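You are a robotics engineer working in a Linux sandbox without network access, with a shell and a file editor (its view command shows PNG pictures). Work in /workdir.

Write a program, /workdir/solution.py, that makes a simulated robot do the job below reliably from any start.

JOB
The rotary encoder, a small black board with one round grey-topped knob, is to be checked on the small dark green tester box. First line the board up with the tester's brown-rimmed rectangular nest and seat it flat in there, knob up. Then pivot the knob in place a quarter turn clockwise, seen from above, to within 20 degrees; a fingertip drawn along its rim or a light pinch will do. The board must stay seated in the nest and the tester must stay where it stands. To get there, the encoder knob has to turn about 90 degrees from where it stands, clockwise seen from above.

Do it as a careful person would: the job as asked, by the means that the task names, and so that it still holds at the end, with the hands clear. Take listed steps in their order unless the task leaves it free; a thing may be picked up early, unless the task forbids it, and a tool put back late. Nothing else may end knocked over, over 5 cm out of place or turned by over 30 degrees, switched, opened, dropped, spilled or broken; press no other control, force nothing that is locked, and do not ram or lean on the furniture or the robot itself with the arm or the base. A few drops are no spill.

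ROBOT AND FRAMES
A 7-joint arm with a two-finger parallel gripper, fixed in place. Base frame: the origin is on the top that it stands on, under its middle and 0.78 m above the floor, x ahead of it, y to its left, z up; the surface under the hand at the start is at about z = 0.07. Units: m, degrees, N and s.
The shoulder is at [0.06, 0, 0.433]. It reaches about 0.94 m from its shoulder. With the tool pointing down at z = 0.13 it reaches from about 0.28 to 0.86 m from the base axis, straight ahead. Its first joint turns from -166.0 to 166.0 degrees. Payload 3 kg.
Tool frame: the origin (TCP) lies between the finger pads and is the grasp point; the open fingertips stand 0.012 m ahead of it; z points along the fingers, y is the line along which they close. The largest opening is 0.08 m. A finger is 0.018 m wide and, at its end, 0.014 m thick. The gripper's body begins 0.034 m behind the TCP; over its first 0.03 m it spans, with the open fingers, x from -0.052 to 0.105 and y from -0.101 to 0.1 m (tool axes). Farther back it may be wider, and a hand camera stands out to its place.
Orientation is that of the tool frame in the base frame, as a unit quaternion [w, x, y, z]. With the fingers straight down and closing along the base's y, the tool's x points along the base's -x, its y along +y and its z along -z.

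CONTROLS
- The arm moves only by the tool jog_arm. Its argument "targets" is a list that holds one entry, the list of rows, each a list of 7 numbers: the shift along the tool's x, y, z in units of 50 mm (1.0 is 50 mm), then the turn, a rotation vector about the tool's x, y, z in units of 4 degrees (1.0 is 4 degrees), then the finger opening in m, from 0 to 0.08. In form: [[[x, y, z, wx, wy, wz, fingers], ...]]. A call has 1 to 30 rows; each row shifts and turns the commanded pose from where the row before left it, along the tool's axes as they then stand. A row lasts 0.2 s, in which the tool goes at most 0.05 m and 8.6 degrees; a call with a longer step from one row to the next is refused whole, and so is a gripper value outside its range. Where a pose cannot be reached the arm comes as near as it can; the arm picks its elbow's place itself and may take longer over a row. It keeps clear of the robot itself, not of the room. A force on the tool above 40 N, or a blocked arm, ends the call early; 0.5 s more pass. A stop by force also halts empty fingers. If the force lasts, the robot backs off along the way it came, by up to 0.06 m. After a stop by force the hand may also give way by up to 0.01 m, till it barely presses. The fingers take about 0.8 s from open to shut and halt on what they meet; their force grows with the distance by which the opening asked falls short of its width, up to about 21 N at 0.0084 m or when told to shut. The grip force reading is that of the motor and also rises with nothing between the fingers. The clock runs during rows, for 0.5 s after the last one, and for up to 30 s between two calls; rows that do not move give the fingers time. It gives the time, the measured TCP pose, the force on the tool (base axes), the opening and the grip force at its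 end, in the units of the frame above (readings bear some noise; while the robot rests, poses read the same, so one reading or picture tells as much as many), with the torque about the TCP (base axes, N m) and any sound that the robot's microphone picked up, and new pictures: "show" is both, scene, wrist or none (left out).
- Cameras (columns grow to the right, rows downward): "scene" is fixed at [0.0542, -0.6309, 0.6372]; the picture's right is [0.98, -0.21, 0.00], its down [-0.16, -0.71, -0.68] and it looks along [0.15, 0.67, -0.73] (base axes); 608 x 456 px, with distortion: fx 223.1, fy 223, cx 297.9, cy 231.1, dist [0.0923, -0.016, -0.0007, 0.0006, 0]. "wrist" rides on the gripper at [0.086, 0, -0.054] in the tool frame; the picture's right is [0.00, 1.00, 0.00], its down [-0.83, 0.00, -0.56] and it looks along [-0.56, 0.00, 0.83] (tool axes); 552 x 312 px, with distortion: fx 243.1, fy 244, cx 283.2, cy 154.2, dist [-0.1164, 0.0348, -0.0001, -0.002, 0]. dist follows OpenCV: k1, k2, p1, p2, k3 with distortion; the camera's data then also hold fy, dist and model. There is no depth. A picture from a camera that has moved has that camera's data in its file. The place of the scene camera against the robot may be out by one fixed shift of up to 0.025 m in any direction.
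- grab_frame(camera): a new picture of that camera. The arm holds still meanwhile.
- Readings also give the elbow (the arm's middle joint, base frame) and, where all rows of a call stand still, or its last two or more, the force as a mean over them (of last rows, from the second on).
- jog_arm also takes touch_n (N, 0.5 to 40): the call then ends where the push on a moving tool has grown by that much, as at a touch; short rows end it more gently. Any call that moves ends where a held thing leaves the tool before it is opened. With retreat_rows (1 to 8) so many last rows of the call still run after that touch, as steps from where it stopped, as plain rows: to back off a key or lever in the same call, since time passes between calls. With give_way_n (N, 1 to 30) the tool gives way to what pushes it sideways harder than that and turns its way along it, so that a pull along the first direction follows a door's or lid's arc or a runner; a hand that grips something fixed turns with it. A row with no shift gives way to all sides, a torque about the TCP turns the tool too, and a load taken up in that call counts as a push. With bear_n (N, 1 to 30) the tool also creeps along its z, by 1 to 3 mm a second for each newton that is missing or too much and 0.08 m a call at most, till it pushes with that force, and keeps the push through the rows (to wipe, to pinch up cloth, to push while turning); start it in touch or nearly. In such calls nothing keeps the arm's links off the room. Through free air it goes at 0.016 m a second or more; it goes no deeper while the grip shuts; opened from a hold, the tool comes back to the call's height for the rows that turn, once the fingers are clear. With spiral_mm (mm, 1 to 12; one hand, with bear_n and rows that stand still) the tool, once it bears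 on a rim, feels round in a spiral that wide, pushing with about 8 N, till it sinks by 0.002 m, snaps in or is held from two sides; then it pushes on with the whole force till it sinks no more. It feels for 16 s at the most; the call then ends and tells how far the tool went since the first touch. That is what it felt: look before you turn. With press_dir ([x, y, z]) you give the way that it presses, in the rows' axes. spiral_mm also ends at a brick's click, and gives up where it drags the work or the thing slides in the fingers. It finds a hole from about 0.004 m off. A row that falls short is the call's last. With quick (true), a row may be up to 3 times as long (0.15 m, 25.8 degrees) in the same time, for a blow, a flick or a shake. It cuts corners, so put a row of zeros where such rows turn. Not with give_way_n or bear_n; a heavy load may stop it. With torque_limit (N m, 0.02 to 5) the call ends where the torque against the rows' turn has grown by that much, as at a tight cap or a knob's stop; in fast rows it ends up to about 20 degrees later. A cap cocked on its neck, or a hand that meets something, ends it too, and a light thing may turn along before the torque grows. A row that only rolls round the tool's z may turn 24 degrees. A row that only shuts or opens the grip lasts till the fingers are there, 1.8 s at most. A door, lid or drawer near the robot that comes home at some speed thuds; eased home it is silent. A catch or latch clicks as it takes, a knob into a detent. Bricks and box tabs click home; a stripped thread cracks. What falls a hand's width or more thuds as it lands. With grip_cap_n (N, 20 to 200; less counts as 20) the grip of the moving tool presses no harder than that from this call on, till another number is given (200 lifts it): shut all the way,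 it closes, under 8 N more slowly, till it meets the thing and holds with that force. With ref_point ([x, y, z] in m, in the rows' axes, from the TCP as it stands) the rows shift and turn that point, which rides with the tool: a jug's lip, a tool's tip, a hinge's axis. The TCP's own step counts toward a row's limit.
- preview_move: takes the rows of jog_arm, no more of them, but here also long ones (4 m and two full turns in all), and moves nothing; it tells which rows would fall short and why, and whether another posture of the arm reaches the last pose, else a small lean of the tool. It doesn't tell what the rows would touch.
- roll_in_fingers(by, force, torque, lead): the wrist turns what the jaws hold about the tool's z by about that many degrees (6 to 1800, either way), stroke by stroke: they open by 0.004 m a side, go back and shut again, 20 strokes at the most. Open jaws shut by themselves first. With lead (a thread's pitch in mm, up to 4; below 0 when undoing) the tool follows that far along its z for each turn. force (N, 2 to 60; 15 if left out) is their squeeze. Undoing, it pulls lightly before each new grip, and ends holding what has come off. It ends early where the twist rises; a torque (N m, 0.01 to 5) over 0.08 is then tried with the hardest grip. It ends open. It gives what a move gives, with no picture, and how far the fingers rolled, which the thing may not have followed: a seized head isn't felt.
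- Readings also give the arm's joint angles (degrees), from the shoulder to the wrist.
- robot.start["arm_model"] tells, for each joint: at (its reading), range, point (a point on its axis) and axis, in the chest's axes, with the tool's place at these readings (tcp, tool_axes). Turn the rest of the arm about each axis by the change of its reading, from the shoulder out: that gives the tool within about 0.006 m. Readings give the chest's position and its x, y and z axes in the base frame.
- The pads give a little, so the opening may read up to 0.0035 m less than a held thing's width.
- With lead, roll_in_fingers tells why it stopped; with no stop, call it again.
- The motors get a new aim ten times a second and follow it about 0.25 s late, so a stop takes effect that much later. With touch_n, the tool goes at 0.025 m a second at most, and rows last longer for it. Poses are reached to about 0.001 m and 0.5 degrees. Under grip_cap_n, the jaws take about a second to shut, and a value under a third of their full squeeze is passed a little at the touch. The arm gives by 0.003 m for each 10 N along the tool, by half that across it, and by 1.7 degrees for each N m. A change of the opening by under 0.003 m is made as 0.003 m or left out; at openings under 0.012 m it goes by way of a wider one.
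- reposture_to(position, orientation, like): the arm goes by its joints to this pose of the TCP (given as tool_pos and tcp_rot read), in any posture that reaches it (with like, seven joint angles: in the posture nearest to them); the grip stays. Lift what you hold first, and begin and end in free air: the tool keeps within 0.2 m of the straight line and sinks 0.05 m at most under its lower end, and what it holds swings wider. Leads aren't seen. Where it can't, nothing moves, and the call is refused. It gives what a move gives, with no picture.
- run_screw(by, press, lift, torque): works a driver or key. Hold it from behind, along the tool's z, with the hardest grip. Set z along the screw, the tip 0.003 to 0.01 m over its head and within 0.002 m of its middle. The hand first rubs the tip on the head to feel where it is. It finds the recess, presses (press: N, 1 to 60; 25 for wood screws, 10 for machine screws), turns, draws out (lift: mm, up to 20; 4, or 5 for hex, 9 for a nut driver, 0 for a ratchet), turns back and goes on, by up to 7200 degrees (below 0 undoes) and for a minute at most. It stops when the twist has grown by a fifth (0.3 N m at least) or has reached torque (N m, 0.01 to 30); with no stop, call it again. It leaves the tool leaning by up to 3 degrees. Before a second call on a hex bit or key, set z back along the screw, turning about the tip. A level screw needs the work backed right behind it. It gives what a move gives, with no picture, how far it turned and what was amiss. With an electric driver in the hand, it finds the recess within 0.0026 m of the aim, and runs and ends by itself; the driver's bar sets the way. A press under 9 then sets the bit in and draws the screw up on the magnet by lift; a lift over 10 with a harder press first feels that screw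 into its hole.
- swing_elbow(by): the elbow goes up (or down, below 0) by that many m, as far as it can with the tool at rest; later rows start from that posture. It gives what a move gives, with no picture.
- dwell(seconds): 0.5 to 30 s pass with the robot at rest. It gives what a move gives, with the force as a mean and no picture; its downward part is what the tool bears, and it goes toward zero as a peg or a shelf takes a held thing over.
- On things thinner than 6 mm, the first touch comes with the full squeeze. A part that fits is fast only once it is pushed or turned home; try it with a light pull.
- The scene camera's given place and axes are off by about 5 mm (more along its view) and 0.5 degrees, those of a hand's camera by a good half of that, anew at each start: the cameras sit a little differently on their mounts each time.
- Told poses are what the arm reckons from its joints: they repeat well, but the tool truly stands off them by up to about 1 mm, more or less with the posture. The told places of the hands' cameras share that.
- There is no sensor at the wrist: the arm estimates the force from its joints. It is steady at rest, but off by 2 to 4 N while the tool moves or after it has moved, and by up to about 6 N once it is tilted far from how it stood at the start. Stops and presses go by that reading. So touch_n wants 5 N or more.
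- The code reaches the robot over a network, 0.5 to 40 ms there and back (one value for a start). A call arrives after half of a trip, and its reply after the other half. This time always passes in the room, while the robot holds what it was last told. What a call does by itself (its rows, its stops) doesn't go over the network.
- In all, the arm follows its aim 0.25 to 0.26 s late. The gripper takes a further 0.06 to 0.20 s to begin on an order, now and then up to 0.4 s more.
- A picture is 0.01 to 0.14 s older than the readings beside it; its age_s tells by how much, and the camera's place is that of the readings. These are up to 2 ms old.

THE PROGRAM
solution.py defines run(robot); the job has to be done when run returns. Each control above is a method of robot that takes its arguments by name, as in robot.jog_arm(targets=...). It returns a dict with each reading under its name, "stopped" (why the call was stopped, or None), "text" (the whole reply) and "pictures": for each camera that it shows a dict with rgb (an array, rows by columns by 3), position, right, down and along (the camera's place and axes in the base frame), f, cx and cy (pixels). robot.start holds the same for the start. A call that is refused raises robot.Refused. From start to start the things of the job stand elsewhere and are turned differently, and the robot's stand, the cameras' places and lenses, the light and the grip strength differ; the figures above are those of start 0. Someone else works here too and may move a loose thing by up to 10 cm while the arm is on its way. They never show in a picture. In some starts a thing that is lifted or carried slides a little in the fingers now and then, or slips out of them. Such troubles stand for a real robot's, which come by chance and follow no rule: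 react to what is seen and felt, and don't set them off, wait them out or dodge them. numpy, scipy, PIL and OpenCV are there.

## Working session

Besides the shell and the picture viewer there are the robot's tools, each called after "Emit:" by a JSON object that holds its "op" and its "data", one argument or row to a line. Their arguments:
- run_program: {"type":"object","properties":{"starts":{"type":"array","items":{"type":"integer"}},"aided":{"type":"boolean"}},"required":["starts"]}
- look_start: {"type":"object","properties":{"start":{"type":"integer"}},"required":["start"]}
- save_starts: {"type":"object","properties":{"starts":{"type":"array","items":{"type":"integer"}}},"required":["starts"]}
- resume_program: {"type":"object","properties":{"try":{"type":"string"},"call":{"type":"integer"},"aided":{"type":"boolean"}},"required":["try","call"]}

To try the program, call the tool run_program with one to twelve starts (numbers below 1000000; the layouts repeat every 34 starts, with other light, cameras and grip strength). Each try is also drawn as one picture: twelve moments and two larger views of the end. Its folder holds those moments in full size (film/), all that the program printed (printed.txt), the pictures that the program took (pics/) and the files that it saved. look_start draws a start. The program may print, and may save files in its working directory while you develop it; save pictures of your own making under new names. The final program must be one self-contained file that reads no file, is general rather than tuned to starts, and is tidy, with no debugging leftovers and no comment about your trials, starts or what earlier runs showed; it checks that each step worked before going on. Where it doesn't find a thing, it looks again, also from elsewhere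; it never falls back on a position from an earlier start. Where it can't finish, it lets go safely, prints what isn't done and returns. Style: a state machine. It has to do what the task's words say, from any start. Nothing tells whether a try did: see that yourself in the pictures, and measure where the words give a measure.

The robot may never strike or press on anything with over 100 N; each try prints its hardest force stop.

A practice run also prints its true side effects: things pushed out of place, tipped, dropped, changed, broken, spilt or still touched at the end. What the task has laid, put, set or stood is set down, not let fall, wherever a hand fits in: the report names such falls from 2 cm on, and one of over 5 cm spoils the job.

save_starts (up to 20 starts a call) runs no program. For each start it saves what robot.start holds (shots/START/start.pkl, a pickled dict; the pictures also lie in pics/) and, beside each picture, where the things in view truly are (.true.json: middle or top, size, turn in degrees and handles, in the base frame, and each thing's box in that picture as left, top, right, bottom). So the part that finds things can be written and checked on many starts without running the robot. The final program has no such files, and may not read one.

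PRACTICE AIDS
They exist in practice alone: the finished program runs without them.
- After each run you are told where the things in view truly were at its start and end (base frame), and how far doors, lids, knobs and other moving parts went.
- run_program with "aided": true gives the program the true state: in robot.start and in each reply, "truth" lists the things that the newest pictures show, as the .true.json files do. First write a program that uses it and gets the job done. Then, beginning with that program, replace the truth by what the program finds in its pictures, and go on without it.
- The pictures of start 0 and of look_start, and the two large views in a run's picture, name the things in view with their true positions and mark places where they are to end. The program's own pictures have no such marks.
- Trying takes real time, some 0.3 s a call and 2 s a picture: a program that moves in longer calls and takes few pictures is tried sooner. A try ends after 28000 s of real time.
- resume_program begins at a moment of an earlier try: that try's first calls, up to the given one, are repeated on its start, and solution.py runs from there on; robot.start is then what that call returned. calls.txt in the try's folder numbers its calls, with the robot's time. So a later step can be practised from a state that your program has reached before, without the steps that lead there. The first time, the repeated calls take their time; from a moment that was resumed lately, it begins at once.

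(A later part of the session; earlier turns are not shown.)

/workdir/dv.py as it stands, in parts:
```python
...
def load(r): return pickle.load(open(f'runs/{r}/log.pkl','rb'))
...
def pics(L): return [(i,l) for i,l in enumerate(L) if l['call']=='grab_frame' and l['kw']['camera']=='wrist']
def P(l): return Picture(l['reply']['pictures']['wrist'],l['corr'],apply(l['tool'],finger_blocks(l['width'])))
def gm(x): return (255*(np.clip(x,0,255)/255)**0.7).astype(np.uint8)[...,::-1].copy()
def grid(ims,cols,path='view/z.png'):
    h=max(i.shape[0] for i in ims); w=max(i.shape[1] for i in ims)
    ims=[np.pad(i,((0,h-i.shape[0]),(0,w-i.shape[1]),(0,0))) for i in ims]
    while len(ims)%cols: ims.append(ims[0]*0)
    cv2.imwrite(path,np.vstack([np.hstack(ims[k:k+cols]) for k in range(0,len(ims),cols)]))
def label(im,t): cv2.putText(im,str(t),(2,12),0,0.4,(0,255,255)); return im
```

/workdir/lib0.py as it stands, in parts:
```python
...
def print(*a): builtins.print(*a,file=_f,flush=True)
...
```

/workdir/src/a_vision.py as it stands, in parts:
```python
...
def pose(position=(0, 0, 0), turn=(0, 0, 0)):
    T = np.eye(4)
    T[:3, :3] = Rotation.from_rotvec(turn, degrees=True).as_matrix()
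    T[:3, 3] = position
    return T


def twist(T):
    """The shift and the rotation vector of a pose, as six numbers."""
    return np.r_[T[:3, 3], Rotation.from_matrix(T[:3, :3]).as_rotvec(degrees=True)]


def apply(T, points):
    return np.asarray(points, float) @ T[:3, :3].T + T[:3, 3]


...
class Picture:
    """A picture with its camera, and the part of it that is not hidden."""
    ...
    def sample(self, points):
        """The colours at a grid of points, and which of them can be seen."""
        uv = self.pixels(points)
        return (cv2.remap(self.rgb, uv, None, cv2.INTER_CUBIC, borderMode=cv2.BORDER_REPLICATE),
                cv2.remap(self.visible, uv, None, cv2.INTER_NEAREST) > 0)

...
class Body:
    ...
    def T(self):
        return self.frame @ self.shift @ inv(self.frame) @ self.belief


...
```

```bash
cd /workdir && cat src/b_arm.py src/c_job.py src/z_dev.py
```

```text
# ------------------------------------------------------------------ the arm

DOWN = np.diag([-1.0, 1.0, -1.0, 1.0])
WIDE, AROUND_KNOB, LIGHT_PINCH, SHUT = 80.0, 45.0, 12.0, 0.0

# The wrist turns freely this far to either side of a yaw that is set off from the arm's bearing.
WRIST_MIDDLE, WRIST_FREEDOM = 50.0, 112.0


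def hand_pose(position, yaw, pitch=0.0):
    """The tool pointing down, its camera looking along `yaw`."""
    return level(position, yaw) @ DOWN @ pose(turn=(0, pitch, 0))


def wrist_angle(position, yaw):
    """How far the wrist is from the middle of its range with the tool so placed."""
    return wrap(yaw - bearing(position) - WRIST_MIDDLE)


def wrist_yaw(position, angle):
    return bearing(position) + WRIST_MIDDLE + np.clip(angle, -WRIST_FREEDOM, WRIST_FREEDOM)


class Arm:
    """Moves of the tool to poses in the base frame, and pictures from the two cameras."""

    def __init__(self, robot):
        self.robot, self.reply = robot, robot.start
        self.opening = self.width
        self.mount = inv(self.T) @ Picture(robot.start['pictures']['wrist']).told
        self.correction = np.eye(4)

    @property
    def T(self):
        w, x, y, z = self.reply['tcp_rot']
        turn = Rotation.from_quat([x, y, z, w]).as_rotvec(degrees=True)
        return pose(np.array(self.reply['tool_pos']) * 1000, turn)

    @property
    def position(self):
        return self.T[:3, 3]

    @property
    def yaw(self):
        return heading(self.T @ DOWN)

    @property
    def width(self):
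        return self.reply['gripper_width'] * 1000

    def jog(self, steps, **options):
        """Run steps given in the tool's axes; False where they were stopped."""
        rows = [[*map(float, np.array(step) / np.repeat([50, 4], 3)), self.opening / 1000] for step in steps]
        for first in range(0, len(rows), 30):
            self.reply = self.robot.jog_arm(targets=[rows[first:first + 30]], **options)
            if self.reply['stopped']:
                return False
        return True

    def move(self, goal, stride=40.0, swing=7.5, **options):
        """Go straight to a pose, easing in and out and turning the way the wrist allows."""
        ends = []
        for T in (self.T, goal):
            position, yaw = T[:3, 3], heading(T @ DOWN)
            lean = twist(inv(level(position, yaw)) @ T @ DOWN)[3:]
            ends.append(np.r_[position, bearing(position) + WRIST_MIDDLE + wrist_angle(position, yaw), lean])
        way = ends[1] - ends[0]
        count = math.ceil(max(norm(way[:3]) / stride, norm(way[3:]) / swing, 0.1))
        paces = np.r_[0, 0.5, np.ones(count - 1), 0.5] / count
        points = ends[0] + np.outer(np.cumsum(paces), way)
        path = [level(p[:3], p[3]) @ pose(turn=p[4:]) @ DOWN for p in points]
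        return self.jog([twist(inv(a) @ b) for a, b in zip(path, path[1:])], **options)

    def shift(self, vector, stride=20.0, **options):
        """Go by a vector in the base frame without turning."""
        count = math.ceil(norm(vector) / stride + 1e-6)
        return self.jog([np.r_[self.T[:3, :3].T @ vector / count, 0, 0, 0]] * count, **options)

    def rise(self, height, stride=20.0):
        """Go straight up to a height, unless the tool is above it."""
        way = height - self.position[2]
        return way < 1 or self.shift([0, 0, way], stride)

    def settle(self, position):
        """Creep to the nearest place that the arm can take; it moves in steps of a millimetre."""
        for _ in range(5):
            error = position - self.position
            error *= np.abs(error) > 0.6
            if not error.any():
                break
            self.shift(np.sign(error) * np.maximum(np.abs(error) - 0.7, 0.6))

    def grip(self, opening):
        self.opening = opening
        self.jog([np.zeros(6)])

    def viewpoint(self, target, yaw, distance, pitch=0.0):
        """The tool's pose that puts a point in the middle of the wrist camera's picture."""
        T = hand_pose((0, 0, 0), yaw, pitch)
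        T[:3, 3] = target - apply(T @ self.mount @ self.correction, (0, 0, distance))
        return T

    def look(self):
        data = self.robot.grab_frame(camera='wrist')['pictures']['wrist']
        return Picture(data, self.correction, apply(self.T, finger_blocks(self.width)))

    def overview(self):
        return Picture(self.robot.grab_frame(camera='scene')['pictures']['scene'])


# ------------------------------------------------------------------ the job

GRIP_HEIGHT = KNOB_TOP - 2.0
CARRY_HEIGHT = NEST_HEIGHT + 14.0
OVER_RIM = 7.0
LOOKOUT_HEIGHT = 190.0
SLACK = 3.0

ON_BENCH = (5, 5, 0.5, 0.3, 0.3, 8)
STANDING_STILL = (2, 2, 0.3, 0.1, 0.1, 1.5)
IN_FINGERS = (0.15, 0.3, 2, 0.5, 2, 3)


def camera_correction(views, nest):
    """The wrist camera's true pose in its told one, and the tester's, from views all round it."""
    corners = np.array([(x, y, z) for x in (-17, 60) for y in (-28, 28) for z in (-5, 5)], float)

    def image(camera, T):
        q = apply(inv(camera) @ T, corners)
        return (q[:, :2] / q[:, 2:]).ravel() * 250

    def errors(v):
        correction, T = pose(v[:3], v[3:6]), nest @ level(v[6:9], v[9])
        misfits = [image(picture.told @ correction, T) - image(picture.T, seen) for picture, seen in views]
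        doubts = np.r_[v[:3] / 6, v[3:6] / 0.5, (T[2, 3] - BENCH_HEIGHT - NEST_HEIGHT) / 1.0]
        return np.r_[np.concatenate(misfits), doubts]

    v = least_squares(errors, np.zeros(10)).x
    return pose(v[:3], v[3:6]), nest @ level(v[6:9], v[9]), np.abs(errors(v)[:-7]).max()


class Job:
    """The states of the job. Each one returns the state that follows, or None at the end."""

    def __init__(self, robot):
        self.arm = Arm(robot)
        self.bench = BENCH_HEIGHT
        self.nest = None
        self.encoder = None
        self.held = None
        self.count = None
        self.seated = False
        self.turns = 0
        self.trouble = ''

    def run(self):
        state, visits = self.find_tester, {}
        while state:
            visits[state] = visits.get(state, 0) + 1
            if visits[state] > 12:
                state = self.fail('the step "%s" did not work' % state.__name__)
            state = state()

    def fail(self, trouble):
        self.trouble = trouble
        return self.give_up

    # ---- looking

    def search(self, model, rests, lookout):
        """Turn on the spot and yield what may be the thing, first where the scene camera sees it."""
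        arm = self.arm
        for limit in (0.45, 0.7):
            arm.rise(lookout[2])
            hints = [found[0] for found in sightings(arm.overview(), model, rests, (0, 0), 900, self.bench, 12)]
            angles = [wrist_angle(lookout, bearing(T[:3, 3] - lookout)) for misfit, T in hints[:1]]
            for angle in angles + [-110, -37, 37, 110]:
                arm.rise(lookout[2])
                arm.move(hand_pose(lookout, wrist_yaw(lookout, angle)))
                for found in sightings(arm.look(), model, rests, lookout, 600, self.bench):
                    if found[0][0] < limit:
                        yield found[0][1]

    def recognise(self, picture, model, rests, place, reach):
        """The thing's pose where a close picture shows it near a place, else None."""
        for found in sightings(picture, model, rests, place, reach, self.bench, 4):
            bodies = []
            for misfit, T in found:
                if misfit < 0.8 and not any(agree(T, body.belief, 30, 40) for body in bodies):
                    bodies.append(Body(model, T, (5, 5, 3, 1, 1, 8), level(T[:3, 3], 0)))
            for body in bodies[:3]:
                fit(picture, [body])
            best = max(bodies, key=lambda body: body.likeness, default=None)
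            if best and best.likeness > 0.75:
                return best.T
        return None

    def visit(self, model, rests, T):
        """Go and look closely at something that was seen from afar."""
        arm, place = self.arm, np.r_[T[:2, 3], self.bench + 15]
        goal = arm.viewpoint(place, wrist_yaw(place, 0.5 * wrist_angle(place, arm.yaw)), 190)
        arm.rise(goal[2, 3])
        arm.move(goal)
        return self.recognise(arm.look(), model, rests, place, 170)

    def measure_encoder(self):
        """Look at the encoder where it is believed to stand; None where it is not there."""
        picture = self.arm.look()
        body = Body(ENCODER, self.encoder, ON_BENCH, level(self.encoder[:3, 3], 0))
        fit(picture, [body], [(TESTER, self.nest)])
        return body.T if body.likeness > 0.7 else None

    def measure_load(self, with_nest):
        """Look at the encoder in the fingers, and at the nest under it."""
        picture, tool = self.arm.look(), self.arm.T
        bodies = [Body(ENCODER, tool @ self.held, IN_FINGERS, tool)]
        if with_nest:
            bodies.append(Body(TESTER, self.nest, STANDING_STILL))
        fit(picture, bodies, [] if with_nest else [(TESTER, self.nest)], (2.0, 1.2, 0.8))
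        self.held = inv(tool) @ bodies[0].T
        self.nest = bodies[-1].T if with_nest else self.nest
        return min(body.likeness for body in bodies) > 0.55

    def seat(self, height=0.0):
        """The encoder's pose in the middle of the nest, or that much above it."""
        return self.nest @ pose((0, 0, height)) @ inv(pose(BOARD_MIDDLE))

    def holding(self):
        return self.arm.opening == SHUT and self.arm.width > 5

    # ---- states

    def find_tester(self):
        rests = [pose((0, 0, NEST_HEIGHT))]
        for guess in self.search(TESTER, rests, self.arm.position):
            self.nest = self.visit(TESTER, rests, guess)
            if self.nest is not None:
                return self.calibrate
        return self.fail('the tester was not found')

    def calibrate(self):
        """The wrist camera is not quite where it is told to be: measure it on the tester."""
        arm, views = self.arm, []
        middle = apply(self.nest, TESTER_MIDDLE)
        for angle, distance, pitch in ((-85, 135, 0), (-30, 150, 22), (10, 135, 0), (95, 135, 0)):
            arm.move(arm.viewpoint(middle, wrist_yaw(middle, angle), distance, pitch))
            picture = arm.look()
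            body = Body(TESTER, self.nest, (15, 15, 15, 2, 2, 5))
            fit(picture, [body], sigmas=(8.0, 5.0, 3.0, 1.6, 0.8))
            if body.likeness < 0.8:
                return self.find_tester
            views.append((picture, body.T))
            arm.correction, self.nest, error = camera_correction(views, level(self.nest[:3, 3], heading(self.nest)))
        self.bench = self.nest[2, 3] - NEST_HEIGHT
        return self.find_encoder if error < 2.5 else self.calibrate

    def find_encoder(self):
        rests = [np.eye(4)]
        lookout = np.r_[self.nest[:2, 3], self.bench + LOOKOUT_HEIGHT]
        for guess in self.search(ENCODER, rests, lookout):
            self.encoder = self.visit(ENCODER, rests, guess)
            if self.encoder is not None:
                return self.grasp
        return self.fail('the encoder was not found')

    def find_again(self):
        """The encoder has moved: look round where it was."""
        self.arm.rise(self.bench + 90)
        self.arm.grip(WIDE)
        found = self.visit(ENCODER, [np.eye(4)], self.encoder)
        if found is None:
            return self.find_encoder
        self.encoder = found
        return self.grasp

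    def grasp_yaw(self):
        """A yaw at the knob that leaves the wrist room to line the board up, best across the board."""
        def cost(offset):
            angles = [abs(wrist_angle(T[:3, 3], heading(T) + offset)) for T in (self.encoder, self.nest)]
            return 10 * max(max(angles) - WRIST_FREEDOM, 0) + abs(offset)
        return heading(self.encoder) + min(range(-180, 180, 5), key=cost)

    def grasp(self):
        arm, offset = self.arm, self.grasp_yaw() - heading(self.encoder)
        arm.opening = AROUND_KNOB
        for height, stride, tolerance in ((50, 40, 6), (24, 20, 2), (0, 10, 1.5)):
            goal = hand_pose(apply(self.encoder, (0, 0, GRIP_HEIGHT + height)), heading(self.encoder) + offset)
            if not arm.move(goal, stride):
                return self.find_again
            if height == 0:
                arm.settle(goal[:3, 3])
            seen = self.measure_encoder()
            if seen is None or not agree(seen, self.encoder, tolerance, 5):
                return self.find_again
            self.encoder = level(seen[:3, 3], heading(seen))
        arm.grip(SHUT)
        seen = self.measure_encoder()
        if seen is None or abs(arm.width - KNOB_WIDTH) > 2:
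            arm.grip(AROUND_KNOB)
            return self.find_again
        self.held = inv(arm.T) @ seen
        self.jaws = np.array([0, apply(self.held, (0, 0, GRIP_HEIGHT))[1], 0])
        return self.carry

    def carry(self):
        arm = self.arm
        self.encoder = arm.T @ self.held
        arm.shift([0, 0, self.bench + CARRY_HEIGHT - self.encoder[2, 3]], stride=8)
        if not self.holding():
            return self.find_again
        self.measure_load(False)
        arm.move(self.seat(CARRY_HEIGHT - NEST_HEIGHT) @ inv(self.held), stride=20, swing=6)
        self.encoder = arm.T @ self.held
        if not self.holding():
            return self.find_again
        return self.line_up

    def line_up(self):
        arm = self.arm
        for attempt in range(6):
            if not self.holding():
                return self.find_again
            self.measure_load(True)
            goal = self.seat(OVER_RIM) @ inv(self.held)
            error = twist(inv(self.seat(OVER_RIM)) @ arm.T @ self.held)
            if norm(error[3:]) > 1.2 or abs(error[2]) > 1.5:
                arm.move(goal, stride=5, swing=3)
                continue
            steps = [np.array([x, y, 0.0]) for x in range(-4, 5) for y in range(-4, 5)]
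            def misfit(step):
                return (np.abs(error[:2] + step @ self.nest[:3, :2]) / NEST_PLAY).max() + 0.1 * norm(step)
            step = min(steps, key=misfit)
            if not step.any():
                return self.lower
            arm.settle(arm.position + step)
        return self.lower

    def lower(self):
        arm = self.arm
        height = (inv(self.nest) @ arm.T @ self.held)[2, 3]
        goal = arm.position[2] - height + 0.3
        arm.shift([0, 0, goal - arm.position[2]], stride=1.5, touch_n=5)
        if not self.holding():
            return self.find_again
        if arm.position[2] > goal + 2:
            arm.shift([0, 0, 6], stride=3)
            return self.line_up
        self.measure_load(True)
        arm.grip(AROUND_KNOB)
        self.encoder = self.seat()
        return self.inspect

    def inspect(self):
        """Look at the board in the nest and at the display, from a side where the knob hides neither."""
        arm = self.arm
        arm.rise(self.nest[2, 3] + KNOB_TOP + 25, stride=10)
        middle = apply(self.nest, (12, 5, 5))
        angle = next(angle for angle in (90, 60, 30, 0, -30, -60, -90) if
                     abs(wrap(wrist_yaw(middle, angle) - heading(self.nest) - DISPLAY_BEARING)) > 75)
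        arm.opening = WIDE
        arm.move(arm.viewpoint(middle, wrist_yaw(middle, angle), 140))
        picture = arm.look()
        board, tester = Body(ENCODER, self.seat(), (2, 2, 2, 4, 4, 4)), Body(TESTER, self.nest, STANDING_STILL)
        fit(picture, [board, tester])
        self.nest, self.encoder = tester.T, board.T
        self.count = read_count(picture, self.nest)
        self.seated = board.likeness > 0.65 and agree(board.T, self.seat(), 3, 8)
        if not self.seated:
            return self.fail('the board is not seated')
        read_pointer(picture, self.encoder)
        return self.finish if self.turns else self.turn

    def turn(self):
        arm = self.arm
        angle = 90 + SLACK
        knob = apply(self.encoder, (0, 0, GRIP_HEIGHT))
        yaw = wrist_yaw(knob, math.copysign(90, angle))

        def at_knob(height, turned=0.0):
            return hand_pose(knob + (0, 0, height), yaw - turned) @ pose(-self.jaws)

        arm.opening = AROUND_KNOB
        arm.move(at_knob(25))
        arm.move(at_knob(0), stride=10)
        arm.settle(at_knob(0)[:3, 3])
        arm.look()
        arm.grip(LIGHT_PINCH)
        arm.look()
        for share in (0.5, 1.0):
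            arm.move(at_knob(0, share * angle), swing=4)
            arm.look()
        arm.grip(AROUND_KNOB)
        self.turns += 1
        return self.inspect

    def finish(self):
        self.arm.rise(self.bench + LOOKOUT_HEIGHT)
        print('The board is seated and the knob is turned a quarter turn clockwise.')

    def give_up(self):
        self.arm.grip(WIDE)
        self.arm.rise(self.bench + LOOKOUT_HEIGHT)
        print('Not done: %s.' % self.trouble)


def run(robot):
    Job(robot).run()


# ================= development harness =================
import pickle as _pk, time as _tm, traceback as _tb
_LOG=[]; _JOB=[None]; _STATE=['']; _DBG=open('dbg.txt','w') if not globals().get('OFFLINE') else None
def _say(*a):
    if _DBG: print(*a,file=_DBG,flush=True)
    else: print(*a)
np.set_printoptions(suppress=True,precision=2,linewidth=200)
_TRUTH={}
class _Rec:
    def __init__(s,r): s.r=r; s.start=r.start; s.Refused=r.Refused; _LOG.append(dict(call='start',reply=dict(r.start),state=''))
    def __getattr__(s,name):
        def f(**kw):
            rep=getattr(s.r,name)(**kw); j=_JOB[0]
            _LOG.append(dict(call=name,kw=kw,reply=dict(rep),state=_STATE[0],nest=j.nest,encoder=j.encoder,held=j.held,corr=j.arm.correction,tool=j.arm.T,width=j.arm.width,bench=j.bench))
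            if name=='grab_frame' and rep.get('truth') is not None:
                _TRUTH.clear(); _TRUTH.update({t['name']:t for t in rep['truth']})
                e,k,n=(_TRUTH.get(x,{}) for x in('rotary encoder','encoder knob','encoder nest'))
                _say(f'  #{len(_LOG)-1} pic {kw["camera"]} true enc',e.get('centre'),e.get('yaw'),e.get('tilt'),'knob',k.get('centre'),k.get('now'),'nest',n.get('top'),n.get('yaw'))
            elif name=='grab_frame': _say(f'  #{len(_LOG)-1} pic {kw["camera"]}')
            else: _say(f'  #{len(_LOG)-1} {name} t',rep['time_s'],'p',np.array(rep['tool_pos'])*1000,'F',rep['wrist_force'],'w',rep['gripper_width'],rep['grip_force'],'j7',rep['joint angles'][6],'el',rep['elbow'][2],rep.get('heard') or '',rep['stopped'] or '')
            return rep
        return f
_fit=fit
def fit(picture,bodies,*a,**k):
    _fit(picture,bodies,*a,**k)
    _say('    fit',*[f"{'E' if b.model is ENCODER else 'T'} like {b.likeness:.2f} at {b.T[:3,3]} yaw {heading(b.T):.1f} tilt {tilt(b.T):.1f} shift {twist(b.shift)};" for b in bodies])
    if len(bodies)==2: _say('      board in nest',twist(inv(bodies[1].T)@bodies[0].T@pose(BOARD_MIDDLE)))
_sight=sightings
def sightings(*a,**k):
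    F=_sight(*a,**k); _say('    sight',[(round(float(f[0][0]),2),*f[0][1][:2,3].round().astype(int).tolist()) for f in F[:4]]); return F
_cc=camera_correction
def camera_correction(*a):
    r=_cc(*a); _say('    cal',twist(r[0]),twist(r[1]),round(r[2],2)); return r
_rc=read_count
def read_count(p,n):
    r=_rc(p,n); _say('    count',r,glyph_likeness(p,n,31.7,DIGITS)); return r
_rp=read_pointer
def read_pointer(p,n):
    r=_rp(p,n); pr=pointer_profile(p,n); _say('    pointer',r,pr.max().round(1),np.roll(pr,-pr.argmax())[25:-25].max().round(1)); return r
def _wrap(name):
    f=getattr(Job,name)
    def g(self):
        _STATE[0]=name; _say('STATE',name); _SEQ.append(name); return f(self)
    g.__name__=name; setattr(Job,name,g)
_SEQ=[]
import inspect as _ins
for _n in [n for n,f in vars(Job).items() if callable(f) and f.__code__.co_argcount==1 and n not in('run','holding','grasp_yaw','measure_encoder') and not n.startswith('_') and n not in globals().get('NOT_STATES',())]: _wrap(_n)
def run(robot):
    r=_Rec(robot); _JOB[0]=Job(r)
    try: _JOB[0].run()
    except Exception: _say(_tb.format_exc()); print(_tb.format_exc()[-600:])
    finally:
        print(' '.join(_SEQ[3:]))
        if _DBG: _pk.dump(_LOG,open('log.pkl','wb'))
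```

```bash
cd /workdir && cat dv.py sl.sh d5.py d4.py && ls runs
```

```text
import sys,pickle,json,time,glob,os
exec(open('core.py').read())
np.set_printoptions(suppress=True,precision=2,linewidth=200)
def load(r): return pickle.load(open(f'runs/{r}/log.pkl','rb'))
def tr(l): return {x['name']:x for x in l['reply'].get('truth') or []}
def pics(L): return [(i,l) for i,l in enumerate(L) if l['call']=='grab_frame' and l['kw']['camera']=='wrist']
def P(l): return Picture(l['reply']['pictures']['wrist'],l['corr'],apply(l['tool'],finger_blocks(l['width'])))
def gm(x): return (255*(np.clip(x,0,255)/255)**0.7).astype(np.uint8)[...,::-1].copy()
def grid(ims,cols,path='view/z.png'):
    h=max(i.shape[0] for i in ims); w=max(i.shape[1] for i in ims)
    ims=[np.pad(i,((0,h-i.shape[0]),(0,w-i.shape[1]),(0,0))) for i in ims]
    while len(ims)%cols: ims.append(ims[0]*0)
    cv2.imwrite(path,np.vstack([np.hstack(ims[k:k+cols]) for k in range(0,len(ims),cols)]))
def label(im,t): cv2.putText(im,str(t),(2,12),0,0.4,(0,255,255)); return im
#!/bin/bash
# sl.sh run from-state : compact log
sed -n "/STATE $2/,/STATE ${3:-finish}/p" runs/$1/dbg.txt | sed -E 's/; T like.*//; s/ nest \[.*//; s/ j7 [-0-9.]+ el [0-9.]+//; s/jog_arm //; s/pic wrist true //; s/ +/ /g; s/\[ /[/g' | grep -v sight | cut -c1-${4:-170}
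exec(open('dv.py').read())
ims=[]
for a in sys.argv[1:]:
  r,ids=a.split(':'); L=load(r)
  for i in map(int,ids.split(',')):
    l=L[i]; pic=P(l); c=pic.pixels(apply(l['tool'],[[0,0,8]]))[0]
    im=cv2.resize(gm(cv2.getRectSubPix(pic.rgb,(140,120),tuple(map(float,c)))),None,fx=2.5,fy=2.5,interpolation=cv2.INTER_CUBIC)
    for pts in ([[9,0,-9],[9,0,10]],[[9,7,-9],[9,7,10]],[[9,-7,-9],[9,-7,10]]):
        q=(pic.pixels(apply(l['tool'],pts))-c+[69.5,59.5])*2.5+.75; cv2.line(im,tuple(q[0].astype(int)),tuple(q[1].astype(int)),(0,0,255),1)
    ims.append(label(im,f"{r[4:]} {i} {l['state']} w{l['width']:.1f}"))
grid(ims,4)
exec(open('dv.py').read())
ims=[]
for r in sys.argv[1:]:
  for i,l in pics(load(r)):
    if l['state'] not in('grasp','carry','line_up','lower','inspect'): continue
    pic=P(l); T=l['encoder'] if l['state'] in('grasp','inspect') else l['tool']@l['held']
    b=Body(ENCODER,T,(2,2,.5,.5,.5,3)); fit(pic,[b],[(TESTER,l['nest'])])
    x,y=np.meshgrid(np.arange(-9,9,.15),np.arange(9,-9,-.15)); rgb,v=pic.sample(apply(b.T,np.stack([x,y,0*x+KNOB_TOP],-1)))
    ims.append(label(gm(rgb),f"{i} {l['state']}"))
grid(ims,12)
003_start0
004_start0
005_start0
006_start1
006_start5
006_start9
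007_start0
007_start3
008_start10
008_start11
008_start12
008_start13
008_start14
008_start2
008_start4
008_start6
008_start7
008_start8
```

```bash
cd /workdir && python d5.py 008_start12:29,47,62,64 && ./sl.sh 008_start12 grasp | head -120
```

```text
STATE grasp
 #20 t 38.0 p [22.8 -454.7 149.7] F [-0.6, 0.5, -1.7] w 0.045 0.0 
 #21 enc [0.025, -0.456, 0.077] -119.0 0 knob [0.022, -0.455, 0.093] 0.0
 fit E like 0.91 at [23.43 -453.82 71.68] yaw -119.6 tilt 0.2 shift [0.49 0.55 -0.53 -0.03 -0.03 -0.28];
 #22 t 39.3 p [23.6 -453.3 124.6] F [0.0, -0.6, -0.1] w 0.045 0.1 
 #23 enc [0.025, -0.456, 0.077] -119.0 0 knob [0.022, -0.455, 0.093] 0.0
 fit E like 0.91 at [23.42 -453.86 71.52] yaw -119.5 tilt 0.2 shift [-0.01 -0.04 -0.15 0.14 -0.07 0.09];
 #24 t 40.9 p [23.3 -454.5 99.6] F [-0.4, -0.3, 0.1] w 0.045 0.0 
 #25 t 41.7 p [23. -453.7 99.2] F [-0.6, 1.1, -1.1] w 0.045 0.1 
 #26 t 42.4 p [23. -453.8 100.2] F [1.2, 1.1, -0.5] w 0.045 0.1 
 #27 enc [0.025, -0.456, 0.077] -119.0 0 knob [0.022, -0.455, 0.093] 0.0
 fit E like 0.88 at [23.2 -453.93 71.09] yaw -119.0 tilt 0.0 shift [-0.22 -0.07 -0.43 -0.02 -0.03 0.49];
 #28 t 43.9 p [23. -453.8 100. ] F [1.2, 1.0, -0.5] w 0.0136 36.4 
 #29 enc [0.025, -0.456, 0.077] -119.0 0 knob [0.022, -0.455, 0.093] 0.0
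 fit E like 0.85 at [23.47 -453.97 71.21] yaw -118.7 tilt 0.1 shift [0.27 -0.04 0.13 0.05 -0.1 0.31];
STATE carry
 #30 t 45.8 p [23.1 -453.5 134.2] F [-0.9, 1.0, -1.0] w 0.0136 36.1 
 #31 enc [0.025, -0.456, 0.112] -119.0 0 knob [0.022, -0.455, 0.127] 0.0
 fit E like 0.87 at [23.76 -453.91 104.93] yaw -118.9 tilt 0.5 shift [-0.02 0.09 0.48 -0.38 -0.19 0.3 ];
 #32 t 49.6 p [302.7 -503.1 134.4] F [-0.3, -0.3, 0.3] w 0.0 27.9 stopped in row 16: the held thing left the tool; the commanded pose is now the measured one
STATE find_again
 #33 t 50.5 p [302.4 -503.3 161.2] F [0.4, 1.3, 0.1] w 0.0 28.5 
 #34 t 52.0 p [302.5 -503.5 161.2] F [0.4, 1.2, 0.3] w 0.08 0.0 
 #35 t 53.0 p [301.7 -503. 191.3] F [1.0, 1.4, -1.2] w 0.08 0.0 
 #36 t 54.3 p [279.3 -491.4 191.7] F [-0.7, 0.8, -1.0] w 0.08 0.1 
 #37 enc [0.269, -0.493, 0.077] -57.0 0 knob [0.266, -0.495, 0.093] 0.0
 fit E like 0.94 at [267.4 -494.83 72.81] yaw -57.1 tilt 0.1 shift [-0.8 0.2 1.82 -0.08 -0.01 2.91];
 fit E like 0.66 at [270.71 -495.67 67.67] yaw 124.4 tilt 2.3 shift [2.55 -0.19 -3.32 0.77 -2.18 4.44];
 fit E like 0.57 at [269.1 -497.36 68.18] yaw 56.9 tilt 1.3 shift [4.69 2.04 -2.8 -1.32 0.03 26.92];
STATE grasp
 #38 t 56.6 p [268. -495.4 150.7] F [0.0, -0.3, -1.0] w 0.045 0.0 
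 #39 enc [0.269, -0.493, 0.077] -57.0 0 knob [0.266, -0.495, 0.093] 0.0
 fit E like 0.90 at [267.66 -494.55 72.32] yaw -57.8 tilt 0.1 shift [0.25 0.28 -0.49 -0.02 -0.01 -0.73];
 #40 t 57.9 p [267.3 -493.8 125.1] F [0.2, -0.2, 0.9] w 0.045 0.0 
 #41 enc [0.269, -0.493, 0.077] -57.0 0 knob [0.266, -0.495, 0.093] 0.0
 fit E like 0.90 at [267.83 -494.49 71.72] yaw -56.6 tilt 0.2 shift [0.17 0.07 -0.6 -0.19 0.03 1.23];
 #42 t 59.4 p [268. -494.4 99.4] F [-0.5, 0.0, 0.1] w 0.045 0.1 
 #43 t 60.1 p [267.8 -494.4 100.7] F [-1.0, 0.1, -0.1] w 0.045 0.2 
 #44 t 60.9 p [267.8 -494.4 100.6] F [-1.0, 0.1, -0.1] w 0.045 0.0 
 #45 enc [0.269, -0.493, 0.077] -57.0 0 knob [0.266, -0.495, 0.093] 0.0
 fit E like 0.87 at [267.93 -494.71 70.87] yaw -56.2 tilt 0.1 shift [0.1 -0.22 -0.85 -0.12 -0. 0.38];
 #46 t 62.2 p [268. -494.4 100.3] F [0.4, -0.3, -0.4] w 0.0136 35.9 
 #47 enc [0.271, -0.493, 0.078] -57.0 0 knob [0.268, -0.494, 0.094] 0.0
 fit E like 0.86 at [268.73 -492.75 71.99] yaw -57.2 tilt 0.3 shift [0.8 1.96 1.12 0.29 -0.04 -0.96];
STATE carry
 #48 t 64.0 p [267.9 -494.4 133.4] F [-0.3, -0.7, -1.5] w 0.0136 36.1 
 #49 enc [0.27, -0.493, 0.111] -57.0 0 knob [0.268, -0.494, 0.127] 0.0
 fit E like 0.83 at [269.21 -493.7 105.54] yaw -56.3 tilt 1.9 shift [-0.19 -0.38 -0.45 -0.46 -2.17 -0.83];
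 #50 t 65.5 p [318.3 -507.1 132.6] F [0.6, 0.9, 0.2] w 0.0136 36.1 
STATE line_up
 #51 enc [0.32, -0.505, 0.11] -45.0 2 knob [0.318, -0.507, 0.126] 0.0
 fit E like 0.85 at [318.76 -505.86 104.54] yaw -44.7 tilt 0.1 shift [-0.18 0.12 0.18 -0.04 0.54 -0.01]
 board in
 #52 t 67.1 p [318.5 -505.9 126.2] F [-0.2, 0.2, -1.5] w 0.0136 35.9 
 #53 enc [0.32, -0.503, 0.104] -45.0 2 knob [0.318, -0.506, 0.12] 0.0
 fit E like 0.86 at [318.76 -505.03 97.78] yaw -45.2 tilt 0.1 shift [-0.14 -0.34 0.36 0.14 0.15 0.39]
 board in
STATE lower
 #54 t 68.9 p [318.4 -506.4 119.9] F [-0.2, -0.4, 2.6] w 0.0136 36.5 
 #55 enc [0.32, -0.504, 0.098] -45.0 2 knob [0.318, -0.506, 0.114] 0.1
 fit E like 0.85 at [318.6 -505.29 91.79] yaw -46.0 tilt 0.7 shift [-0.04 0.08 -0.31 -0.27 0.38 0.5 ]
 board in
 #56 t 70.3 p [318.4 -506.3 119.9] F [0.1, -0.9, 0.7] w 0.0446 0.0 
STATE inspect
 #57 t 71.5 p [318.9 -505.7 145.5] F [-0.5, 0.1, -0.8] w 0.0446 0.0 
 #58 t 75.8 p [333.6 -507.1 160.2] F [-0.4, 0.2, -1.1] w 0.0794 0.1 
 #59 enc [0.32, -0.503, 0.097] -46.0 0 knob [0.317, -0.506, 0.113] 0.1
 fit E like 0.86 at [319.24 -504.91 90.89] yaw -45.4 tilt 0.3 shift [0.43 0.85 0.27 0.28 0.19 -0.45]
 board in
 count 0 [0.96 0.57 0.48 0.54 0.55 0.61 0.81 0.43 0.73 0.81]
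 pointer 273.0 60.5 3.3
STATE turn
 #60 t 77.5 p [321.3 -505. 143.9] F [-0.7, 0.1, -0.6] w 0.0446 0.1 
 #61 t 78.8 p [321.1 -505.6 119.6] F [-1.6, 0.6, 0.0] w 0.0446 0.1 
 #62 enc [0.32, -0.503, 0.097] -46.0 0 knob [0.317, -0.506, 0.113] 0.1
 #63 t 80.2 p [320.9 -505.6 119.4] F [-0.8, 0.1, 0.6] w 0.0139 19.1 
 #64 enc [0.324, -0.501, 0.099] -45.0 6 knob [0.321, -0.505, 0.114] -6.6
 #65 t 83.3 p [319.3 -506.1 119.6] F [-0.6, 0.3, -0.6] w 0.0139 18.9 
 #66 enc [0.323, -0.503, 0.099] -45.0 6 knob [0.319, -0.506, 0.114] 40.0
 #67 t 86.5 p [320.1 -506.6 119.2] F [-0.9, -0.3, 0.9] w 0.0139 18.9 
 #68 enc [0.324, -0.505, 0.098] -46.0 6 knob [0.32, -0.507, 0.114] 85.9
 #69 t 87.6 p [320.1 -506.5 119.2] F [-0.4, -0.6, 0.7] w 0.045 0.0 
STATE inspect
 #70 t 88.8 p [319.9 -506.5 146.6] F [-1.0, 1.0, -0.5] w 0.045 0.1 
 #71 t 92.1 p [335.2 -507.5 160.5] F [-0.4, 0.3, -1.3] w 0.08 0.0 
 #72 enc [0.324, -0.505, 0.097] -45.0 0 knob [0.322, -0.507, 0.113] 85.9
 fit E like 0.82 at [324.05 -505.53 90.41] yaw -45.2 tilt 0.2 shift [3.28 3.54 -0.61 0.12 0.23 -0.27]
 board in
 count None [0.27 0.3 0.2 0.21 0.28 0.28 0.32 0.48 0.27 0.3 ]
 pointer 187.0 59.8 1.9
STATE finish
```

View /workdir/view/z.png

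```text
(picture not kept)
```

```bash
cd /workdir && cat > d6.py <<'E'
exec(open('dv.py').read())
ims=[]
for r in sys.argv[1:]:
  for i,l in pics(load(r)):
    if l['state'] not in('grasp','carry','line_up','lower','inspect','turn'): continue
    pic=P(l); y,z=np.meshgrid(np.arange(-60,60,.2),np.arange(14,-12,-.2))
    rgb,v=pic.sample(apply(l['tool'],np.stack([0*y+9,y,z],-1))); im=gm(rgb)
    for s in(-1,1):
        u=int(round(300+s*l['width']/2*5)); im[::4,u]=(0,0,255)
    ims.append(label(im[:100],f"{i} {l['state']} {l['width']:.1f}"))
grid(ims,3)
E
python d6.py 008_start12
```

```text
(no output)
```

View /workdir/view/z.png

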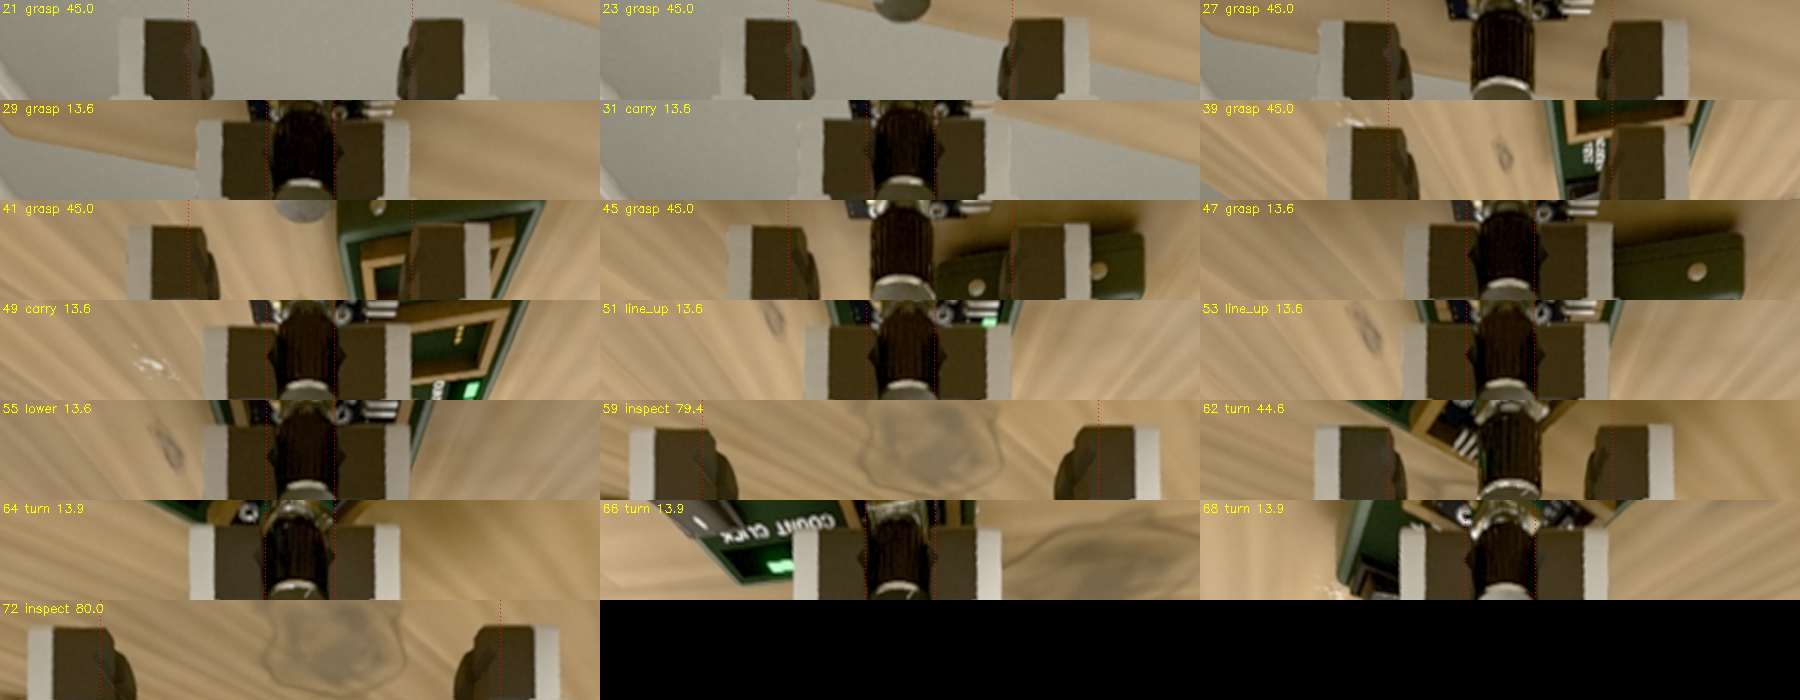

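```bash
cd /workdir && cat > d7.py <<'E'
exec(open('dv.py').read())
for r in sys.argv[1:]:
  L=load(r); first=None
  for i,l in pics(L):
    pic=P(l); M=inv(l['tool'])@pic.told
    if first is None: first=M; print(l['reply'].keys(), l['reply']['pictures']['wrist'].keys()); print(l['reply']['text'][:600])
    print(i,l['state'],twist(M@inv(first)),l['reply'].get('tool_pos'),l['tool'][:3,3],l['reply']['pictures']['wrist'].get('age_s'), pic.told[:3,3])
E
python d7.py 008_start12
```

```text
dict_keys(['stopped', 'text', 'taken', 'truth', 'pictures']) dict_keys(['position', 'right', 'down', 'along', 'f', 'cx', 'cy', 'fy', 'dist', 'model', 'age_s', 'rgb'])
taken
3 find_tester [ 0.  0. -0. -0. -0. -0.] None [ 390.3 -294.6  436.5] 0.078 [ 405.2 -208.8  490.2]
5 find_tester [-1.14 -0.06 -0.04  0.03 -0.04  0.04] None [ 304.8 -478.7  187.6] 0.097 [ 254.1 -409.9  242.1]
7 calibrate [-0.39  0.29 -0.15 -0.07 -0.03 -0.04] None [ 331.9 -524.2  152.6] 0.094 [ 337.3 -437.7  206.5]
9 calibrate [-1.44 -0.01 -0.66  0.05  0.04 -0.01] None [ 353.7 -532.6  161.9] 0.104 [ 307.6 -496.4  244.7]
11 calibrate [-2.07 -1.09  0.04  0.04 -0.11  0.09] None [ 336.  -516.1  155. ] 0.074 [ 251.4 -519.5  209.2]
13 calibrate [-1.13 -2.45  0.18  0.14  0.05  0.01] None [ 333.8 -511.7  155. ] 0.078 [ 331.3 -597.5  208.7]
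17 find_encoder [ 0.5  -0.21  0.2  -0.02 -0.   -0.  ] None [ 321.2 -504.4  261.1] 0.088 [ 364.8 -428.8  315.1]
19 find_encoder [-0.55  0.08 -0.11 -0.02  0.01 -0.02] None [  18.1 -430.   192.3] 0.082 [   1.3 -345.1  246.1]
21 grasp [ 0.52 -0.48 -0.05 -0.07 -0.03 -0.05] None [  22.8 -454.7  149.7] 0.102 [  66.6 -379.3  204.1]
23 grasp [ 0.3  -0.34  0.22 -0.05  0.08 -0.04] None [  23.6 -453.3  124.6] 0.098 [  66.8 -377.5  178.3]
27 grasp [ 0.47 -0.63 -0.39 -0.09 -0.06 -0.1 ] None [  23.  -453.8  100.2] 0.083 [  66.9 -378.5  154.9]
29 grasp [ 0.47 -0.64 -0.47 -0.09 -0.05 -0.1 ] None [  23.  -453.8  100. ] 0.097 [  66.9 -378.5  154.8]
31 carry [ 0.45 -0.39  0.05 -0.09 -0.03 -0.02] None [  23.1 -453.5  134.2] 0.086 [  67.1 -378.3  188.5]
37 find_again [-1.56 -0.2  -0.02  0.04 -0.06  0.07] None [ 279.3 -491.4  191.7] 0.093 [ 205.2 -449.3  245.9]
39 grasp [-0.98  0.31 -0.24 -0.02 -0.07 -0.03] None [ 268.  -495.4  150.7] 0.083 [ 223.  -422.1  204.8]
41 grasp [-0.92  0.39 -0.07 -0.   -0.1  -0.02] None [ 267.3 -493.8  125.1] 0.076 [ 222.8 -420.1  179. ]
45 grasp [-0.93  0.41 -0.11  0.05 -0.05 -0.01] None [ 267.8 -494.4  100.6] 0.074 [ 222.1 -421.5  154.6]
47 grasp [-0.89  0.34  0.07  0.05 -0.07 -0.02] None [ 268.  -494.4  100.3] 0.073 [ 222.2 -421.5  154.1]
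49 carry [-1.07  0.07 -0.08  0.05 -0.1  -0.01] None [ 267.9 -494.4  133.4] 0.082 [ 221.9 -422.1  187.7]
51 line_up [-1.11  0.23 -0.05  0.03 -0.15  0.01] None [ 318.3 -507.1  132.6] 0.099 [ 260.2 -445.7  188.6]
53 line_up [-1.13 -0.14  0.23  0.08 -0.06 -0.04] None [ 318.5 -505.9  126.2] 0.08 [ 260.2 -444.7  181.9]
55 lower [-1.14  0.04 -0.11  0.05 -0.04 -0.01] None [ 318.4 -506.4  119.9] 0.095 [ 260.9 -444.7  176.2]
59 inspect [-1.3  -2.4  -0.07  0.21  0.11 -0.  ] None [ 333.6 -507.1  160.2] 0.094 [ 324.8 -592.1  214.5]
62 turn [-1.29 -2.48  0.2   0.07  0.    0.08] None [ 321.1 -505.6  119.6] 0.098 [ 310.9 -590.4  173.7]
64 turn [-1.04 -2.35 -0.05  0.15  0.06  0.09] None [ 320.9 -505.6  119.4] 0.098 [ 310.5 -591.1  173. ]
66 turn [-1.93 -1.77  0.24  0.15 -0.04 -0.09] None [ 319.3 -506.1  119.6] 0.106 [ 250.5 -555.9  173.4]
68 turn [-1.93 -0.35 -0.12  0.16 -0.01  0.07] None [ 320.1 -506.6  119.2] 0.081 [ 236.7 -490.   173.2]
72 inspect [-1.44 -2.6   0.21  0.07  0.03  0.01] None [ 335.2 -507.5  160.5] 0.084 [ 326.1 -592.4  214.4]
```

```bash
cd /workdir && cat > d7.py <<'E'
exec(open('dv.py').read())
for r in sys.argv[1:]:
  L=load(r); A=[];B=[];Rs=[];st=[]
  for i,l in pics(L):
    pic=P(l); T=l['tool']
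    A.append(np.c_[T[:3,:3],np.eye(3)]); B.append(pic.told[:3,3]-T[:3,3]); Rs.append(twist(inv(T)@pic.told)[3:]); st.append(l['state'])
  A=np.array(A);B=np.array(B)
  v=np.linalg.lstsq(A.reshape(-1,6),B.ravel(),rcond=None)[0]; res=B-A@v
  k=np.array(st)=='calibrate'; v2=np.linalg.lstsq(A[k].reshape(-1,6),B[k].ravel(),rcond=None)[0]
  s=L[0]['reply']; T0=pose(np.array(s['tool_pos'])*1000,Rotation.from_quat(np.roll(s['tcp_rot'],-1)).as_rotvec(degrees=True))
  print(r,len(A),'mount',v[:3],'bias',v[3:],'res',res.std(0),'rot',np.std(Rs,0),'| cal',v2,'start',twist(inv(T0)@Picture(s['pictures']['wrist']).told)[:3], s['arm_model']['tcp'] if 0 else '')
E
python d7.py 007_start{0,3} 008_start{2,6,8,11,12,13,14}; python - <<'E'
exec(open('/workdir/dv.py').read())
L=load('008_start12'); print({k:v for k,v in L[0]['reply'].items() if k not in('pictures','truth')}); print(L[20]['reply']['text'])
E
```

```text
007_start0 19 mount [ 86.27   0.04 -54.44] bias [ 0.28  1.03 -0.28] res [0.14 0.17 0.13] rot [0.05 0.06 0.04] | cal [ 86.13   0.18 -54.14   0.19   0.91   0.08] start [ 85.5   1.  -54. ] 
007_start3 22 mount [ 86.19   0.13 -54.16] bias [ 1.25 -0.23 -0.07] res [0.18 0.16 0.22] rot [0.07 0.08 0.06] | cal [ 86.3    0.07 -54.23   1.34  -0.22  -0.12] start [ 85.1   0.  -54. ] 
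008_start2 36 mount [ 86.22  -0.02 -53.97] bias [0.84 0.54 0.14] res [0.14 0.16 0.17] rot [0.04 0.06 0.05] | cal [ 86.24  -0.13 -53.77   0.88   0.55   0.27] start [ 85.29   0.4  -54.07] 
008_start6 29 mount [ 86.23  -0.04 -54.48] bias [-0.95 -1.21 -0.42] res [0.19 0.13 0.2 ] rot [0.06 0.05 0.04] | cal [ 86.29  -0.12 -55.27  -1.15  -1.08  -1.2 ] start [ 87.   -1.2 -54.1] 
008_start8 22 mount [ 86.23   0.05 -54.51] bias [-0.35  0.89 -0.34] res [0.13 0.17 0.12] rot [0.06 0.06 0.06] | cal [ 86.2    0.1  -53.83  -0.23   0.65   0.34] start [ 86.4    0.99 -54.3 ] 
008_start11 24 mount [ 86.19   0.02 -53.7 ] bias [1.25 0.36 0.45] res [0.15 0.2  0.17] rot [0.08 0.05 0.05] | cal [ 86.2   -0.07 -52.3    1.26   0.14   1.74] start [ 85.01   0.07 -53.93] 
008_start12 28 mount [ 86.19   0.07 -54.74] bias [ 1.22  0.56 -0.69] res [0.17 0.18 0.19] rot [0.09 0.07 0.04] | cal [ 86.14   0.18 -54.26   1.28   0.32  -0.16] start [ 84.99   0.4  -53.97] 
008_start13 30 mount [ 86.24   0.09 -54.55] bias [ 0.97  0.41 -0.36] res [0.17 0.17 0.13] rot [0.06 0.05 0.05] | cal [ 86.24   0.09 -54.16   1.13   0.4   -0.1 ] start [ 85.2   0.2 -54.1] 
008_start14 22 mount [ 86.17  -0.04 -53.97] bias [-0.99  0.83  0.13] res [0.17 0.2  0.2 ] rot [0.08 0.1  0.05] | cal [ 86.4    0.04 -54.61  -1.     0.87  -0.58] start [ 87.     1.01 -54.3 ] 
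{'stopped': None, 'text': 'time_s: 0.0\ntool_pos: [0.39, -0.2947, 0.4368]\ntcp_rot: [0.001, 0.0, 1.0, 0.0]\nwrist_force: [0.0, 0.0, 0.0]\nft_torque: [0.0, 0.0, 0.0]\ngripper_width: 0.08\ngrip_force: 0.0\njoint angles: [2.8, -24.7, -41.2, 136.9, -17.9, 63.3, -27.4]\nelbow: [-0.013, -0.058, 0.7458]\nchest position: [-0.0, -0.0, 0.4332]\nchest axes: [[1.0, 0.0, 0.0], [0.0, 1.0, 0.0], [0.0, 0.0, 1.0]]', 'time_s': 0.0, 'tool_pos': [0.39, -0.2947, 0.4368], 'tcp_rot': [0.001, 0.0, 1.0, 0.0], 'wrist_force': [0.0, 0.0, 0.0], 'ft_torque': [0.0, 0.0, 0.0], 'gripper_width': 0.08, 'grip_force': 0.0, 'joint angles': [2.8, -24.7, -41.2, 136.9, -17.9, 63.3, -27.4], 'elbow': [-0.013, -0.058, 0.7458], 'chest position': [-0.0, -0.0, 0.4332], 'chest axes': [[1.0, 0.0, 0.0], [0.0, 1.0, 0.0], [0.0, 0.0, 1.0]], 'arm_model': {'at': [2.84, -24.69, -41.15, 136.95, -17.88, 63.25, -27.4], 'range': [[-164.0, 164.0], [-99.0, 99.0], [-164.0, 164.0], [6.0, 174.0], [-164.0, 164.0], [-33.0, 179.0], [-209.0, 119.0]], 'point': [[0.06, 0.0, 0.0], [0.06, 0.0, 0.0], [-0.0718, -0.0065, 0.2871], [-0.0128, -0.058, 0.3131], [0.3116, -0.2543, 0.2107], [0.3116, -0.2543, 0.2107], [0.3899, -0.2948, 0.1038]], 'axis': [[0.0, 0.0, 1.0], [-0.0495, 0.9988, 0.0], [-0.4172, -0.0207, 0.9086], [0.5599, 0.7817, 0.2749], [0.7936, -0.4104, -0.4492], [0.4597, 0.8881, 0.0006], [0.0012, 0.0001, -1.0]], 'slides': [False, False, False, False, False, False, False], 'tcp': [0.39, -0.2947, 0.0038], 'tool_axes': [[-1.0, -0.0006, -0.0012], [-0.0006, 1.0, 0.0001], [0.0012, 0.0001, -1.0]]}}
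time_s: 38.0
tool_pos: [0.0228, -0.4547, 0.1497]
tcp_rot: [-0.004, 0.864, 0.504, 0.0]
wrist_force: [-0.6, 0.5, -1.7]
ft_torque: [0.15, -0.27, 0.11]
gripper_width: 0.045
grip_force: 0.0
joint angles: [-58.5, 23.7, -30.2, 142.5, 34.3, 20.6, 0.1]
elbow: [0.1249, -0.186, 0.694]
joints allow a turn about the tool's z of: [140.0, -280.0]
chest position: [-0.0, -0.0, 0.4332]
chest axes: [[1.0, 0.0, 0.0], [0.0, 1.0, 0.0], [0.0, 0.0, 1.0]]
```

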